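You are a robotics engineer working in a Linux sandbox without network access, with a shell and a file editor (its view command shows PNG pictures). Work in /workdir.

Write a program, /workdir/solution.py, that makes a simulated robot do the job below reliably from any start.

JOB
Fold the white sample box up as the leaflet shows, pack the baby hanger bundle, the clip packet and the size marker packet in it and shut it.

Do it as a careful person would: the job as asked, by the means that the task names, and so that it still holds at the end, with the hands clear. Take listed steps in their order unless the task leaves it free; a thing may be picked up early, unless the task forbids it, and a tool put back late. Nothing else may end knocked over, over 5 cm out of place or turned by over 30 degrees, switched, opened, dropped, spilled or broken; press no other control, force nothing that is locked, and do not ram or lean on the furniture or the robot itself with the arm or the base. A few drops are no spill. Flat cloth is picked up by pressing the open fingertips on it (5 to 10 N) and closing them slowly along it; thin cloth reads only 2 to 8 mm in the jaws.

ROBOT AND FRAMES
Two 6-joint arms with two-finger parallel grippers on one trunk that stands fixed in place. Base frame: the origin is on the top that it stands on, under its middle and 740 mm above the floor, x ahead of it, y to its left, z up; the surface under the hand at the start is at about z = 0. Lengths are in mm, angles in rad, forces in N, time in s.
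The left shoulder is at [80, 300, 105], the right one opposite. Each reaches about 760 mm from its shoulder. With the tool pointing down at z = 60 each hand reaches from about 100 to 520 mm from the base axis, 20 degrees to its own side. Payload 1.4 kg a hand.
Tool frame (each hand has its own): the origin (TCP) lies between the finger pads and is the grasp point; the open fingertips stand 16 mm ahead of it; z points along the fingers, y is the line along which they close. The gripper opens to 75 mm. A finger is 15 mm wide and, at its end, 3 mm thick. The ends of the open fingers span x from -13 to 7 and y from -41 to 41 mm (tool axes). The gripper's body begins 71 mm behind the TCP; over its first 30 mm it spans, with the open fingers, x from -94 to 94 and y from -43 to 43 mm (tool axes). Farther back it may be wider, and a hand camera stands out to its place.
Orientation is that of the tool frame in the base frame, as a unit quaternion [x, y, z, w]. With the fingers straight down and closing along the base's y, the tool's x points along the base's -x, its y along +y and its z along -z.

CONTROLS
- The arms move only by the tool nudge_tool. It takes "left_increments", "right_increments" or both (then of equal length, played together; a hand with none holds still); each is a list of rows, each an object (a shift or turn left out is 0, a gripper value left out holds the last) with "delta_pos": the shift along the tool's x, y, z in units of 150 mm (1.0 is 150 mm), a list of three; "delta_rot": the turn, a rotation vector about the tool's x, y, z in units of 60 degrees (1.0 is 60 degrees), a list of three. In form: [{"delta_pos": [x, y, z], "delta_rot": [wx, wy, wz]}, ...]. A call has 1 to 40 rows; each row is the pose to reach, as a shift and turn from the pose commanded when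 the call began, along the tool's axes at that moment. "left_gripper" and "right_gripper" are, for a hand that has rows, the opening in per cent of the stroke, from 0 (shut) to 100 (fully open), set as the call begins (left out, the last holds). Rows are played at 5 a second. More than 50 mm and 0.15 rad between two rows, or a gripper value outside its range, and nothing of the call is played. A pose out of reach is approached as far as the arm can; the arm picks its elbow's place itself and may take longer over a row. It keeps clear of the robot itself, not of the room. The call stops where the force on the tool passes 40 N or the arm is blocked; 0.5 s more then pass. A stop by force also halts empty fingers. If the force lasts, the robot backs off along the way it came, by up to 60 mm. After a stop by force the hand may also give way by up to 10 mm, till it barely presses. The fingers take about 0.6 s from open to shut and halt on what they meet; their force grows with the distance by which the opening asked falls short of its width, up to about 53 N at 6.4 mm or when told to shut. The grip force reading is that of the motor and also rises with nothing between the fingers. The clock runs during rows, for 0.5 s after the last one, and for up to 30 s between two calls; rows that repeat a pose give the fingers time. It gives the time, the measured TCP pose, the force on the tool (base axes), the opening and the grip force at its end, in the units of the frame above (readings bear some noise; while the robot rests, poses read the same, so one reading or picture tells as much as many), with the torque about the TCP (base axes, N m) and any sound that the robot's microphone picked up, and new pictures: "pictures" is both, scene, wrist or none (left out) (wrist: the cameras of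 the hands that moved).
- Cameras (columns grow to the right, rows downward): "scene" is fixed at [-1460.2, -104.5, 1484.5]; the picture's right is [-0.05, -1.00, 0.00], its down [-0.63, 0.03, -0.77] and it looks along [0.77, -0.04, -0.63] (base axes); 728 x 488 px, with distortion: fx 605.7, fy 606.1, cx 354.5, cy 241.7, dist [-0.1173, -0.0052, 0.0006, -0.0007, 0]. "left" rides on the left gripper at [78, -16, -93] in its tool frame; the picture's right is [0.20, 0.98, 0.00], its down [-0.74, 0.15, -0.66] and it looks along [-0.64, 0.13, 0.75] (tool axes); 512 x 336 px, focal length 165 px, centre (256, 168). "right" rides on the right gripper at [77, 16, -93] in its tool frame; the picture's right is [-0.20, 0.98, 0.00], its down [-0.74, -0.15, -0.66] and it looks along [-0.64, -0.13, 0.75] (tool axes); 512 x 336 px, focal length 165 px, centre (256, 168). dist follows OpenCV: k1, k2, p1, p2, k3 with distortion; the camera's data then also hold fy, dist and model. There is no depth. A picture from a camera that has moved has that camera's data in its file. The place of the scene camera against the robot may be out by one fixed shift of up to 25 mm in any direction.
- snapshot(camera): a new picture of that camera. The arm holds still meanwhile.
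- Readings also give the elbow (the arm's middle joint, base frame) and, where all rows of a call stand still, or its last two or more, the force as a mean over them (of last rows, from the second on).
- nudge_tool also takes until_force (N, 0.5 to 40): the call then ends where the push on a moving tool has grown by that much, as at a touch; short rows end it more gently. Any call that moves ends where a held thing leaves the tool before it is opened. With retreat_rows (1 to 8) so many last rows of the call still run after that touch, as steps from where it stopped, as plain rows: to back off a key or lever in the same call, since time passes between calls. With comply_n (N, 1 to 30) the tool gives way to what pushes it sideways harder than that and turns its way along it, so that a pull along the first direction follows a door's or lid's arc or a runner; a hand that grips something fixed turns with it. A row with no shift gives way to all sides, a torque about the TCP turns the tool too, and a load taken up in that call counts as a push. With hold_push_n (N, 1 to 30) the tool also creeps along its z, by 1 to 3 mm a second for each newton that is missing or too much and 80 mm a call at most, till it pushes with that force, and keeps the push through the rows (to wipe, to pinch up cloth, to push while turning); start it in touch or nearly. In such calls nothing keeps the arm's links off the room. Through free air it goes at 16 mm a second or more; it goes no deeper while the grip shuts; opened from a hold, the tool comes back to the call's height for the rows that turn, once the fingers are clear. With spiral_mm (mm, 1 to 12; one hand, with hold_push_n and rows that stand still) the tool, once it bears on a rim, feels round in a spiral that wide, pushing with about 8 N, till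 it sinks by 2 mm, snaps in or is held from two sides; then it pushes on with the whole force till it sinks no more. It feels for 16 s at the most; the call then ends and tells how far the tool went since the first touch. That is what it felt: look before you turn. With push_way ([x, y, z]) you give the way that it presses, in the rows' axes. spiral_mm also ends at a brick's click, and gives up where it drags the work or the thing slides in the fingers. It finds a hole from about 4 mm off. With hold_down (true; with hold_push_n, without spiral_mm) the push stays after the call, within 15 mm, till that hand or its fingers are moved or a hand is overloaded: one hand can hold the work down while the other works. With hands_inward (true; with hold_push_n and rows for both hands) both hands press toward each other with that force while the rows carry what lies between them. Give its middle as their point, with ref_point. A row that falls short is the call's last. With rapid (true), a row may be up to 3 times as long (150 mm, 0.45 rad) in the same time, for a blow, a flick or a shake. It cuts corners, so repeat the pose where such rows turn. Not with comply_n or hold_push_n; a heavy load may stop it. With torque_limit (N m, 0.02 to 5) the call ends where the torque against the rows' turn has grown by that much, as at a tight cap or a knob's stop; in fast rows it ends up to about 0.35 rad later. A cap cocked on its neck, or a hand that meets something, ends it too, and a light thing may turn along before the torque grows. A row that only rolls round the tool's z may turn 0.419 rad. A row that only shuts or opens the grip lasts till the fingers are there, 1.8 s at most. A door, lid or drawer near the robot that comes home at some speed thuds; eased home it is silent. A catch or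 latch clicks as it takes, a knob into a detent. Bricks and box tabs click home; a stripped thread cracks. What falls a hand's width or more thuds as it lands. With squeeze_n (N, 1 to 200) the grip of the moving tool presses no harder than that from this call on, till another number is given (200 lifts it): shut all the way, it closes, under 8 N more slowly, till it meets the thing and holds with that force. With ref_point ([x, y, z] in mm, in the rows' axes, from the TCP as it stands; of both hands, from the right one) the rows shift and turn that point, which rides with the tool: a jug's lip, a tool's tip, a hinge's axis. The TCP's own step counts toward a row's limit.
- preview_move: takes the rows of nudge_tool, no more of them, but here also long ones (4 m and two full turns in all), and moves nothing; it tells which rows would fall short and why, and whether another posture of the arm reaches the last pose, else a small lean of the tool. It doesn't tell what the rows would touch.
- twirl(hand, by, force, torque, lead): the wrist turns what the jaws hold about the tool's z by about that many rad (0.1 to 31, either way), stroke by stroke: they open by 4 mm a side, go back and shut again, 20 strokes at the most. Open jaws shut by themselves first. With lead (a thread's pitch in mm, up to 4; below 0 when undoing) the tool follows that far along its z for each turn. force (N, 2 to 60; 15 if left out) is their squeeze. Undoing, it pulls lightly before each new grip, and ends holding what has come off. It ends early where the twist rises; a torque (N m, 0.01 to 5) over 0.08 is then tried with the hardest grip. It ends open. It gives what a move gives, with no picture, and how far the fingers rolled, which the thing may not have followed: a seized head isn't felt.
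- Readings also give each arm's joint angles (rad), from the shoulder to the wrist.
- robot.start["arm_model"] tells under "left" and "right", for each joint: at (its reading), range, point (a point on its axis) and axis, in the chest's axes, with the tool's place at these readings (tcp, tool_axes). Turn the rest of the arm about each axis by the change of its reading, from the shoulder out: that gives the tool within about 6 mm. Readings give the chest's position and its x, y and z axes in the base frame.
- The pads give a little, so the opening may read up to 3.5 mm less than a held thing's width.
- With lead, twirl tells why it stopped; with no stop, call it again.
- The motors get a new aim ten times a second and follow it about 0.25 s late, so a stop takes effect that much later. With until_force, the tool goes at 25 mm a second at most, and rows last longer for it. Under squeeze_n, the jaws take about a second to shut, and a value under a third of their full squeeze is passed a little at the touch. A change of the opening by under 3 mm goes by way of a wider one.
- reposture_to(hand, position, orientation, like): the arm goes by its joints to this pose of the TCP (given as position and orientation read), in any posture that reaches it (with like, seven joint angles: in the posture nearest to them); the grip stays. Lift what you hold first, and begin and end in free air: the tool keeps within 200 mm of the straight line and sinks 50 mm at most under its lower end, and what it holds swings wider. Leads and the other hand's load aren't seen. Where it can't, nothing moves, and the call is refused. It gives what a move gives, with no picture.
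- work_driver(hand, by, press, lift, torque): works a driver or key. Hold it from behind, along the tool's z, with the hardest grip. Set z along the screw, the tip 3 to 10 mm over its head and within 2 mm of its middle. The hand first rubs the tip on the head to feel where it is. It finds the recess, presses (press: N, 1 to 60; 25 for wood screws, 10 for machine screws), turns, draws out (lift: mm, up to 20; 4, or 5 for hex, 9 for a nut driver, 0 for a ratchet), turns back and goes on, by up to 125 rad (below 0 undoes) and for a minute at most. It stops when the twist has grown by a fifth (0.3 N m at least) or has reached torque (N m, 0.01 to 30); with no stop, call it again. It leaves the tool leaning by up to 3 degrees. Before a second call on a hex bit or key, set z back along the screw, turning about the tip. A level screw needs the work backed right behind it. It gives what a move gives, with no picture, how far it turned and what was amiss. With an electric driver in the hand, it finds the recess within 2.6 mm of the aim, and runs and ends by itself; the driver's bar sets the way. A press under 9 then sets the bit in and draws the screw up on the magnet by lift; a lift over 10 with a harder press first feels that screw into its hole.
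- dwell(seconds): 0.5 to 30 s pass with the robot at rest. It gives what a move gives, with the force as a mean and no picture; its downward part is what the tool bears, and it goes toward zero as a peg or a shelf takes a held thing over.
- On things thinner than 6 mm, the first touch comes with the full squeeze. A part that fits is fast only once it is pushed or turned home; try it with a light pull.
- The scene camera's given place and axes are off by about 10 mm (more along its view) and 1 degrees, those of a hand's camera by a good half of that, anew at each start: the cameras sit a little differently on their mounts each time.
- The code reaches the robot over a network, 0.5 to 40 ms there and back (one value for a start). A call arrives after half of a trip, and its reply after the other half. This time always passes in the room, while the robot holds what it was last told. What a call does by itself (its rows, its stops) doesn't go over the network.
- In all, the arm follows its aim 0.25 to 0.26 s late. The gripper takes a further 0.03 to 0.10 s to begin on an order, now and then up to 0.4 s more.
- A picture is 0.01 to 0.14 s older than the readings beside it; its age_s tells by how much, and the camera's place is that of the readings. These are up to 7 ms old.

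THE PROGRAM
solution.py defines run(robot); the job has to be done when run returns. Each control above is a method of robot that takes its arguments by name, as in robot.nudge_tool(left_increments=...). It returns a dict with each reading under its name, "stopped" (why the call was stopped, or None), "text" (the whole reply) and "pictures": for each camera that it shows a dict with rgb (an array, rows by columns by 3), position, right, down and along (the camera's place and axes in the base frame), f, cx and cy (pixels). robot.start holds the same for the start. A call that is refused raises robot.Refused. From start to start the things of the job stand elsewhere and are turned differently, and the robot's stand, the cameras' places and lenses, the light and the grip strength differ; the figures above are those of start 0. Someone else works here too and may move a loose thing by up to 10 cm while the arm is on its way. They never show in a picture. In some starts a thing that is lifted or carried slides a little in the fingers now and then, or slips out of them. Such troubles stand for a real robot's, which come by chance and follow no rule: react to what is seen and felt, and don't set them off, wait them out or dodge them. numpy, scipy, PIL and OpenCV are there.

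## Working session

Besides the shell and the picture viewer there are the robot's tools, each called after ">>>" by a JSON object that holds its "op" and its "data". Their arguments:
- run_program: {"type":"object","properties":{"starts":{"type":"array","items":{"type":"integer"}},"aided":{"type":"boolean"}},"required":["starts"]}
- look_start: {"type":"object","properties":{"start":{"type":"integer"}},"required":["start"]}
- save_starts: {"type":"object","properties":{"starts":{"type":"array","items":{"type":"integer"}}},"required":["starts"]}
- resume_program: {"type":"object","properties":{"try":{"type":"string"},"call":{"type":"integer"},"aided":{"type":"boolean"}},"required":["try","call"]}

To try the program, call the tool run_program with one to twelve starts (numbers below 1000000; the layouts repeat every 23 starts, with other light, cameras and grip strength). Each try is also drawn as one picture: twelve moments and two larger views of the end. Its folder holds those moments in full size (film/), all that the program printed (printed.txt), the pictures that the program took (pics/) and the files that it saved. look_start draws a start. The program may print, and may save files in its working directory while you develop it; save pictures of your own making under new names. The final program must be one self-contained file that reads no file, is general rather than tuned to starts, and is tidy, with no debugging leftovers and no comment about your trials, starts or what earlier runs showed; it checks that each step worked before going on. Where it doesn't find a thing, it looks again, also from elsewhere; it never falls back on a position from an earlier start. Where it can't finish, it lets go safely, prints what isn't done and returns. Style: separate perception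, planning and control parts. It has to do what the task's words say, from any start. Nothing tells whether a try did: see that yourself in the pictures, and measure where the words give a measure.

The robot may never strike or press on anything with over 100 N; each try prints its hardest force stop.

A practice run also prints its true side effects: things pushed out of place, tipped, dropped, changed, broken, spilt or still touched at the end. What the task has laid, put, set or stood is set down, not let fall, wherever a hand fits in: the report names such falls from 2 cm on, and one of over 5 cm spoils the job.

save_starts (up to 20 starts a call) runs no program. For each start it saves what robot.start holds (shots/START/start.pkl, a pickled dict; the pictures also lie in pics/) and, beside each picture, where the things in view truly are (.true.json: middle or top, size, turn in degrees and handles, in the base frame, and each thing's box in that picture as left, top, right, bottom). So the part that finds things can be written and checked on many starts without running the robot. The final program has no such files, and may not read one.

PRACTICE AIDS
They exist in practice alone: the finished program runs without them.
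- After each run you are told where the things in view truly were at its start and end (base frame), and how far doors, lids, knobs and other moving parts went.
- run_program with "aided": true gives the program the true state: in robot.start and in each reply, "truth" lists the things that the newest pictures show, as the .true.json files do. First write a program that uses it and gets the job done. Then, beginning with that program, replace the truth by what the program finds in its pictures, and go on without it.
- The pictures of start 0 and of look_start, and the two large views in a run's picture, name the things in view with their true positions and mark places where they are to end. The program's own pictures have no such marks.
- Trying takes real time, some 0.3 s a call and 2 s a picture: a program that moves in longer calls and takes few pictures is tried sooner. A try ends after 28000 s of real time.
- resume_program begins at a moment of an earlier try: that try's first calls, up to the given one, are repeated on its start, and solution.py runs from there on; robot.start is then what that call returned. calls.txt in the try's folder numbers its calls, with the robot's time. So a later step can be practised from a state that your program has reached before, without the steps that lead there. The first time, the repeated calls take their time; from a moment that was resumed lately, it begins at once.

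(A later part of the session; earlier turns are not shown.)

```bash
cd /workdir && ls -la . src exp v | head -150 && wc -l src/*.py exp/lib.py
```

```text
.:
total 236
drwxr-xr-x 11 agent agent  4096 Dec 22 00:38 .
drwxr-xr-x 22 root  root   4096 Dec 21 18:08 ..
drwxr-xr-x  2 agent agent  4096 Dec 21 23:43 __pycache__
-rw-r--r--  1 agent agent   619 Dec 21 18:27 a1.py
-rw-r--r--  1 agent agent  4113 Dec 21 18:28 a2.py
-rw-r--r--  1 agent agent  3172 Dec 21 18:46 a3.py
-rw-r--r--  1 agent agent  1214 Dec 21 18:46 a4.py
-rw-r--r--  1 agent agent   594 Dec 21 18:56 a5.py
-rw-r--r--  1 agent agent   746 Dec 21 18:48 a6.py
-rw-r--r--  1 agent agent  1473 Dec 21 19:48 a7.py
-rw-r--r--  1 agent agent   737 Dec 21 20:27 a8.py
drwxr-xr-x  2 agent agent  4096 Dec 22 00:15 exp
-rw-r--r--  1 agent agent  1361 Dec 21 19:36 lay.py
-rwxr-xr-x  1 agent agent    88 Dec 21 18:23 mk.sh
-rw-r--r--  1 agent agent   812 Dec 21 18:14 mont.py
drwxr-xr-x  3 agent agent  4096 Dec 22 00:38 old
-rw-r--r--  1 agent agent   705 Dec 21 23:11 p1.py
-rw-r--r--  1 agent agent   885 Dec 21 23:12 p2.py
-rw-r--r--  1 agent agent  2112 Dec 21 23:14 p3.py
-rw-r--r--  1 agent agent  1936 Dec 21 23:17 p4.py
-rw-r--r--  1 agent agent   792 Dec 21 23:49 p5.py
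-rw-r--r--  1 agent agent   773 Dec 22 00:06 p6.py
-rw-r--r--  1 agent agent   637 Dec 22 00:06 p7.py
-rw-r--r--  1 agent agent  1866 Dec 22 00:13 p8.py
-rw-r--r--  1 agent agent  1021 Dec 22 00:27 p9.py
drwxr-xr-x  2 agent agent  4096 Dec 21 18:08 pics
-rw-r--r--  1 agent agent   560 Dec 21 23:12 pl.py
-rw-r--r--  1 agent agent  1036 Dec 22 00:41 pt.py
-rw-r--r--  1 agent agent   451 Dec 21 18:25 pv.py
drwxr-xr-x 57 agent agent  4096 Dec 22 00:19 runs
drwxr-xr-x 42 agent agent  4096 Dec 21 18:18 shots
-rw-r--r--  1 agent agent 57471 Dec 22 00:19 solution.py
drwxr-xr-x  2 agent agent  4096 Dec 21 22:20 src
drwxr-xr-x  3 agent agent  4096 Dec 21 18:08 start0
-rw-r--r--  1 agent agent   878 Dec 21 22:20 t1.py
-rw-r--r--  1 agent agent  1118 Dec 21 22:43 t2.py
-rw-r--r--  1 agent agent  1366 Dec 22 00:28 t3.py
-rw-r--r--  1 agent agent  1120 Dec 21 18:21 topv.py
-rw-r--r--  1 agent agent   291 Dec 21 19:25 tr.py
drwxr-xr-x  2 agent agent  4096 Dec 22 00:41 v
-rwxr-xr-x  1 agent agent   125 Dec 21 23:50 x.sh

exp:
total 168
drwxr-xr-x  2 agent agent  4096 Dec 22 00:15 .
drwxr-xr-x 11 agent agent  4096 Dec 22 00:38 ..
-rw-r--r--  1 agent agent  6863 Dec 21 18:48 core.py
-rw-r--r--  1 agent agent  3017 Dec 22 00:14 dbg.py
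-rw-r--r--  1 agent agent  1179 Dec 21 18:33 e1.py
-rw-r--r--  1 agent agent   773 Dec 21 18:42 e2.py
-rw-r--r--  1 agent agent   956 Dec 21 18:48 e3.py
-rw-r--r--  1 agent agent  1882 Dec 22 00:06 fake.py
-rw-r--r--  1 agent agent  1412 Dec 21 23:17 fast.py
-rw-r--r--  1 agent agent 28348 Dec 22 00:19 lib.py
-rw-r--r--  1 agent agent  2703 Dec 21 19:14 x1.py
-rw-r--r--  1 agent agent  1051 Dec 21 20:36 x10.py
-rw-r--r--  1 agent agent  1251 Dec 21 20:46 x11.py
-rw-r--r--  1 agent agent   325 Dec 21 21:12 x12.py
-rw-r--r--  1 agent agent   255 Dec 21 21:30 x13.py
-rw-r--r--  1 agent agent   356 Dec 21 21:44 x14.py
-rw-r--r--  1 agent agent   340 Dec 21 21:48 x15.py
-rw-r--r--  1 agent agent   606 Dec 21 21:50 x16.py
-rw-r--r--  1 agent agent   465 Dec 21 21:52 x17.py
-rw-r--r--  1 agent agent   940 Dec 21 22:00 x18.py
-rw-r--r--  1 agent agent   840 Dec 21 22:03 x19.py
-rw-r--r--  1 agent agent  2470 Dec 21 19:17 x2.py
-rw-r--r--  1 agent agent   809 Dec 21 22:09 x20.py
-rw-r--r--  1 agent agent   571 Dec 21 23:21 x21.py
-rw-r--r--  1 agent agent   286 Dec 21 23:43 x22.py
-rw-r--r--  1 agent agent   781 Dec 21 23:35 x23.py
-rw-r--r--  1 agent agent   755 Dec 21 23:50 x24.py
-rw-r--r--  1 agent agent   205 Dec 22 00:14 x25.py
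-rw-r--r--  1 agent agent   563 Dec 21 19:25 x3.py
-rw-r--r--  1 agent agent   687 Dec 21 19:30 x4.py
-rw-r--r--  1 agent agent   250 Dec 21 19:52 x5.py
-rw-r--r--  1 agent agent  1013 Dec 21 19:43 x6.py
-rw-r--r--  1 agent agent   363 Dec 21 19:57 x7.py
-rw-r--r--  1 agent agent   410 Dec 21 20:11 x8.py
-rw-r--r--  1 agent agent   155 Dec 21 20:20 x9.py

src:
total 88
drwxr-xr-x  2 agent agent  4096 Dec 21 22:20 .
drwxr-xr-x 11 agent agent  4096 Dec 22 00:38 ..
-rw-r--r--  1 agent agent 14641 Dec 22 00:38 a_geometry.py
-rw-r--r--  1 agent agent 22781 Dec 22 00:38 b_perception.py
-rw-r--r--  1 agent agent 30649 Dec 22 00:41 c_planning.py
-rw-r--r--  1 agent agent  5616 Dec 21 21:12 d_control.py

v:
total 2460
drwxr-xr-x  2 agent agent   4096 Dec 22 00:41 .
drwxr-xr-x 11 agent agent   4096 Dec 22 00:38 ..
-rw-r--r--  1 agent agent 225455 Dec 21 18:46 012_start12.pkl
-rw-r--r--  1 agent agent 224615 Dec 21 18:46 012_start13.pkl
-rw-r--r--  1 agent agent 229823 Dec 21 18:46 012_start35.pkl
-rw-r--r--  1 agent agent 524765 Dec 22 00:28 a.png
-rw-r--r--  1 agent agent 203319 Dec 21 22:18 b.png
-rw-r--r--  1 agent agent   1407 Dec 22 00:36 c.py
-rw-r--r--  1 agent agent 348899 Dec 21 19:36 lay.png
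-rw-r--r--  1 agent agent 640173 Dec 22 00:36 m.png
-rw-r--r--  1 agent agent  38850 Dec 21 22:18 m_left.png
-rw-r--r--  1 agent agent  44147 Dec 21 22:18 m_right.png
-rw-r--r--  1 agent agent   1662 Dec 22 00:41 t.py
   355 src/a_geometry.py
   417 src/b_perception.py
   610 src/c_planning.py
   131 src/d_control.py
   370 exp/lib.py
  1883 total
```

```bash
cd /workdir && cat src/a_geometry.py
```

```text
"""Fold the white sample box, pack three things in it and shut it.

Parts: geometry (poses, arm and box models), perception, planning, control and the job.
Lengths are in mm. Angles are in degrees, except for joint angles, which are in radians.
"""
import copy
import itertools
from typing import NamedTuple

import cv2
import numpy as np
from scipy.sparse.csgraph import dijkstra
from scipy.spatial import distance_matrix
from scipy.spatial.transform import Rotation

# ======================================================================================
# Geometry: poses
# ======================================================================================

X, Y, Z = np.eye(3)


class Failure(Exception):
    """A step could not be done."""


def sind(angle):
    return np.sin(np.radians(angle))


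def cosd(angle):
    return np.cos(np.radians(angle))


def wrap(angle):
    return (angle + 180.0) % 360.0 - 180.0


def unit(v):
    return np.asarray(v, float) / np.linalg.norm(v, axis=-1, keepdims=True)


def pose(rotation=np.eye(3), position=(0, 0, 0)):
    T = np.eye(4)
    T[:3, :3], T[:3, 3] = rotation, position
    return T


def shift(x=0.0, y=0.0, z=0.0):
    return pose(position=(x, y, z))


def turn(axis, angle, at=(0, 0, 0)):
    """The turn by an angle about an axis through a point."""
    R = cv2.Rodrigues(unit(axis) * np.radians(angle))[0]
    return pose(R, np.asarray(at, float) - R @ at)


def flat_pose(x, y, yaw):
    return shift(x, y) @ turn(Z, yaw)


def yaw_of(T):
    return np.degrees(np.arctan2(T[1, 0], T[0, 0]))


def inverse(T):
    return pose(T[:3, :3].T, -T[:3, :3].T @ T[:3, 3])


def apply(T, points):
    return np.asarray(points, float) @ T[:3, :3].T + T[:3, 3]


def rotation_vector(R):
    return Rotation.from_matrix(R).as_rotvec()


def between(A, B, share):
    step = cv2.Rodrigues(rotation_vector(A[:3, :3].T @ B[:3, :3]) * share)[0]
    return pose(A[:3, :3] @ step, A[:3, 3] * (1 - share) + B[:3, 3] * share)


def gap(A, B):
    """Distance and angle between two poses."""
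    cosine = (np.trace(A[:3, :3].T @ B[:3, :3]) - 1) / 2
    return np.linalg.norm(A[:3, 3] - B[:3, 3]), np.degrees(np.arccos(np.clip(cosine, -1, 1)))


# ======================================================================================
# Geometry: the arms
# ======================================================================================

HANDS = ('left', 'right')
ARM_BASE = {'left': np.array([60.0, 300.0, 105.0]), 'right': np.array([60.0, -300.0, 105.0])}
LINKS = np.array([[0, 0, 0], [20, 0, 0], [0, 0, 264], [-60, 0, 245], [0, 0, 74.3], [0, 0, 0]])
JOINT_AXES = np.array([Z, Y, Y, Y, -X, Z])
WRIST_TO_TCP = np.array([45.0, 0.0, 165.6])
JOINT_LOW = np.array([-2.58, -1.535, 0.45, -1.535, -1.535, -2.059])
JOINT_HIGH = np.array([2.58, 2.059, 3.054, 1.535, 1.535, 2.059])
JOINT_STIFFNESS = np.array([80.0, 80.0, 80.0, 10.0, 10.0, 10.0])
MAX_GIVE = 98.0
STROKE = 75.0
FINGERTIP = np.array([-6.0, 0.0, 16.0])
DOWN = pose(np.diag([-1.0, 1.0, -1.0]))


def chain(hand, q):
    """The points and axes of the joints and the pose of the tool, for one or many postures."""
    q = np.asarray(q)
    R, p = np.broadcast_to(np.eye(3), q.shape[:-1] + (3, 3)), ARM_BASE[hand]
    points, axes = [], []
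    for k, (link, axis) in enumerate(zip(LINKS, JOINT_AXES)):
        p = p + R @ link
        points.append(p)
        axes.append(R @ axis)
        cross, angle = np.cross(np.eye(3), axis), q[..., k, None, None]
        R = R @ (np.eye(3) + np.sin(angle) * cross + (1 - np.cos(angle)) * (cross @ cross))
    tool = np.zeros(q.shape[:-1] + (4, 4))
    tool[..., :3, :3], tool[..., :3, 3], tool[..., 3, 3] = R, p + R @ WRIST_TO_TCP, 1.0
    return np.stack(points, -2), np.stack(axes, -2), tool


def tool_pose(hand, q):
    return chain(hand, q)[2]


def joints_for(hand, poses):
    """Joint angles for a tool pose or an array of them; NaN where it is out of reach."""
    poses = np.asarray(poses)
    x_axis, z_axis = poses[..., :3, 0], poses[..., :3, 2]
    wrist = poses[..., :3, 3] - poses[..., :3, :3] @ WRIST_TO_TCP - ARM_BASE[hand]
    swing = np.arctan2(wrist[..., 1], wrist[..., 0])
    c, s = np.cos(swing), np.sin(swing)
    sideways = np.arcsin(np.clip(c * z_axis[..., 1] - s * z_axis[..., 0], -1, 1))
    pitch = np.arctan2(c * z_axis[..., 0] + s * z_axis[..., 1], z_axis[..., 2])
    pitch = (pitch + np.pi / 4) % (2 * np.pi) - np.pi / 4
    unrolled = np.stack([c * np.cos(pitch), s * np.cos(pitch), -np.sin(pitch)], -1)
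    roll = np.arctan2((x_axis * np.cross(z_axis, unrolled)).sum(-1), (x_axis * unrolled).sum(-1))
    upper, fore, last = LINKS[2, 2], np.linalg.norm(LINKS[3]), LINKS[4, 2]
    out = np.hypot(wrist[..., 0], wrist[..., 1]) - LINKS[1, 0] - last * np.sin(pitch)
    up = wrist[..., 2] - last * np.cos(pitch)
    cosine = (out ** 2 + up ** 2 - upper ** 2 - fore ** 2) / (2 * upper * fore)
    bend = np.where(np.abs(cosine) <= 1, np.arccos(np.clip(cosine, -1, 1)), np.nan)
    shoulder = np.arctan2(out, up) - np.arctan2(fore * np.sin(bend), upper + fore * np.cos(bend))
    elbow = bend + np.arctan2(-LINKS[3, 0], LINKS[3, 2])
    return np.stack([swing, shoulder, elbow, pitch - shoulder - elbow, sideways, roll], -1)


def joint_margin(q):
    """Degrees left to the nearest joint limit."""
    return np.nan_to_num(np.degrees(np.minimum(q - JOINT_LOW, JOINT_HIGH - q).min(-1)), nan=-90.0)


def compliance(hand, q, point):
    """How far a point of the tool gives way to a force, in mm a newton."""
    points, axes, tool = chain(hand, q)
    levers = np.cross(axes, apply(tool, point) - points)
    return levers.T @ (levers / JOINT_STIFFNESS[:, None]) / 1000.0


def joint_give(hand, q, force, point):
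    """How far the soft joints must be overdriven for a force at a point of the tool; for one or many postures."""
    points, axes, tool = chain(hand, q)
    where = (tool[..., :3, :3] @ np.asarray(point)[..., None])[..., 0] + tool[..., :3, 3]
    moments = np.cross((where[..., None, :] - points) / 1000.0, np.asarray(force)[..., None, :])
    give = (moments * axes).sum(-1) / JOINT_STIFFNESS
    lead = np.linalg.norm(tool_pose(hand, q + give)[..., :3, 3] - tool[..., :3, 3], axis=-1, keepdims=True)
    return give * np.minimum(1.0, MAX_GIVE / np.maximum(lead, 1.0))


def other_hand(hand):
    return HANDS[hand == 'left']


# ======================================================================================
# Geometry: the box
# ======================================================================================
# Box frame: origin under the middle of the floor, x to its right, y toward the lid.
# Crease frame of a panel: x along its crease, y into the panel, z out of its inner face.

CARD = 3.0


class Slab:
    """A convex plate: an outline in the x-y plane and a thickness about that plane."""

    def __init__(self, outline, thickness):
        self.outline = np.c_[np.array(outline, float)[:, :2], np.zeros(len(outline))]
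        self.sides = np.roll(self.outline, -1, 0) - self.outline
        outward = unit(np.cross(self.sides, Z))
        self.outward = outward * np.sign(((self.outline - self.outline.mean(0)) * outward).sum(1))[:, None]
        self.normals = np.vstack([self.outward, Z, -Z])
        self.limits = np.r_[(self.outline * self.outward).sum(1), thickness / 2, thickness / 2]
        self.low, self.high = self.outline.min(0) - Z * thickness / 2, self.outline.max(0) + Z * thickness / 2

    def holds(self, frame, points):
        return (apply(inverse(frame), points) @ self.normals.T <= self.limits).all(-1)

    def distance(self, frame, points):
        """The distance of points from the slab's bounding block."""
        local = (points - frame[:3, 3]) @ frame[:3, :3]
        return beyond(np.maximum(self.low - local, local - self.high))

    def depth(self, frame, eye, rays):
        """How far each ray goes till it meets the slab."""
        normals = self.normals @ frame[:3, :3].T
        slopes = rays @ normals.T
        reach = (self.limits - normals @ (eye - frame[:3, 3])) / np.where(slopes == 0, 1e-9, slopes)
        enter = np.where(slopes < 0, reach, 0).max(1)
        return np.where(enter < np.where(slopes >= 0, reach, np.inf).min(1), enter, np.inf)


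def beyond(outside):
    """Signed distance from a block, given how far outside a point is along each of its axes."""
    return np.linalg.norm(np.maximum(outside, 0), axis=-1) + np.minimum(outside.max(-1), 0)


class Panel(Slab):
    """A panel of the blank, given by its crease and its outline as the blank lies flat."""

    def __init__(self, parent, crease, outward, outline):
        outward = np.array([*outward, 0.0])
        self.parent = parent
        self.flat = pose(np.stack([np.cross(outward, Z), outward, Z], 1), (*crease, CARD / 2))
        super().__init__(apply(inverse(self.flat), np.c_[outline, np.zeros(len(outline))]), CARD)
        self.length = self.high[1]


def symmetric(right_half):
    return right_half + [(-x, y) for x, y in reversed(right_half)]


def make_panels():
    panels = {
        'floor': Panel(None, (0, 0), (0, 1), symmetric([(111.5, -91.5), (111.5, 91.5)])),
        'front wall': Panel('floor', (0, -91.5), (0, -1), symmetric([(111.8, -91.5), (111.8, -149.7)])),
        'wall top': Panel('front wall', (0, -149.7), (0, -1), symmetric([(109.2, -149.7), (109.2, -156.5)])),
        'inner wall': Panel('wall top', (0, -156.5), (0, -1), symmetric([(109.2, -156.5), (106.3, -212.8)])),
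        'back wall': Panel('floor', (0, 91.5), (0, 1), symmetric([(111.5, 91.5), (111.5, 149.6)])),
        'lid': Panel('back wall', (0, 149.6), (0, 1), symmetric([(107.3, 149.6), (107.3, 323.0)])),
        'tuck': Panel('lid', (0, 323.0), (0, 1), symmetric([(102.5, 323.0), (90.8, 373.1)])),
    }
    side = [(111.5, -88.2), (169.9, -88.2), (169.9, 88.2), (111.5, 88.2)]
    ear = [(114.3, 88.2), (168.0, 88.2), (168.0, 128.3), (158.0, 148.4), (114.3, 148.4)]
    wing = [(107.1, 155.9), (121.2, 159.5), (135.8, 173.5), (157.4, 211.2), (157.4, 297.1), (107.1, 317.0)]
    for name, s in (('left', -1), ('right', 1)):
        panels[f'{name} side'] = Panel('floor', (s * 111.5, 0), (s, 0), [(s * x, y) for x, y in side])
        panels[f'{name} lid wing'] = Panel('lid', (s * 107.1, 254.0), (s, 0), [(s * x, y) for x, y in wing])
        for end, e in (('front', -1), ('back', 1)):
            panels[f'{name} {end} ear'] = Panel(f'{name} side', (s * 141.0, e * 88.2), (0, e),
                                                [(s * x, e * y) for x, y in ear])
    return panels


PANELS = make_panels()
CREASES = [name for name in PANELS if name != 'floor']
STEPS = {name: inverse(PANELS[p.parent].flat) @ p.flat for name, p in PANELS.items() if p.parent}
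SIDES = ('left side', 'right side')
FRONT_EARS = ('left front ear', 'right front ear')
BACK_EARS = ('left back ear', 'right back ear')
WINGS = ('left lid wing', 'right lid wing')
FRONT = ('front wall', 'wall top', 'inner wall')


class Box:
    """Where the box lies and how far each crease is folded."""

    def __init__(self, place, angles=None):
        self.place = place
        self.angles = {name: 0.0 for name in CREASES} | dict(angles or {})

    def folded(self, angles):
        return Box(self.place, self.angles | angles)

    def moved(self, place):
        return Box(place, self.angles)

    def tipped(self, angle):
        """The box tipped up about the back wall, which stays flat on the table."""
        return Box(self.place @ turn(X, -angle, PANELS['back wall'].flat[:3, 3]), self.angles | {'back wall': angle})

    def closed_by(self, angle):
        """The box with its lid swung over by an angle; the back wall takes the first quarter turn."""
        return self.folded({'back wall': min(angle, 90.0), 'lid': max(angle - 90.0, 0.0)})

    def crease(self, name):
        """The crease frame that a panel would have if it were not folded."""
        return self.panel(PANELS[name].parent) @ STEPS[name]

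    def panel(self, name):
        if name == 'floor':
            return self.place @ PANELS[name].flat
        return self.crease(name) @ turn(X, self.angles[name])

    def frames(self):
        """The frames of all panels, in the order of PANELS."""
        frames = {'floor': self.panel('floor')}
        for name in CREASES:
            frames[name] = frames[PANELS[name].parent] @ STEPS[name] @ turn(X, self.angles[name])
        return np.array([frames[name] for name in PANELS])

    def shape(self):
        return list(zip(self.moved(np.eye(4)).frames(), PANELS.values()))


# ======================================================================================
# Geometry: the leaflet and the things to pack
# ======================================================================================
# A shape is a list of slabs, each with its frame.

LEAFLET_WIDTH, LEAFLET_DEPTH, LEAFLET_HEIGHT, LEAFLET_LEAN = 420.0, 193.0, 265.0, 21.0
ITEM_HEIGHT = 17.0


def block(length, width, height, frame=np.eye(4)):
    return frame @ shift(z=height / 2), Slab(symmetric([(length / 2, -width / 2), (length / 2, width / 2)]), height)


def wire(points, width):
    """The shape of a bent wire that lies on the table."""
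    points = np.array(points, float)
    return [block(np.linalg.norm(b - a) + width / 2, width, ITEM_HEIGHT,
                  flat_pose(*(a + b) / 2, np.degrees(np.arctan2(*(b - a)[::-1]))))
            for a, b in zip(points, points[1:])]


def outline_points(shape, spacing=12.0):
    """Points all along the edges of a shape."""
    return np.vstack([apply(frame, np.linspace(start, start + side, int(np.linalg.norm(side) / spacing) + 2))
                      for frame, slab in shape for start, side in zip(slab.outline, slab.sides)])


def make_leaflet():
    slope = LEAFLET_HEIGHT / cosd(LEAFLET_LEAN)
    face = shift(y=-LEAFLET_DEPTH / 2) @ turn(X, 90 - LEAFLET_LEAN) @ shift(y=slope / 2)
    return [block(LEAFLET_WIDTH, slope, 1.0, face), block(LEAFLET_WIDTH, LEAFLET_DEPTH, 1.0)]


class Item(NamedTuple):
    """A thing to pack. The jaws close along its y, on a part of the given width whose middle is at grip_y."""
    shape: list
    width: float
    grip_y: float
    solid: bool


LEAFLET = make_leaflet()
HANGER_FRAME = [(0, -5), (80, 23), (87, 32), (82, 41.5), (-82, 41.5), (-87, 32), (-80, 23), (0, -5)]
HANGER_HOOK = [(0, -5), (2, -16), (12, -23), (12, -35), (2, -42), (-9, -38), (-13, -29)]
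ITEMS = {
    'baby hanger bundle': Item(wire(HANGER_FRAME, 6.0) + wire(HANGER_HOOK, 6.0), 6.0, 41.5, False),
    'clip packet': Item([block(85.0, 45.0, ITEM_HEIGHT)], 45.0, 0.0, True),
    'size marker packet': Item([block(70.0, 40.0, ITEM_HEIGHT)], 40.0, 0.0, True),
}
```

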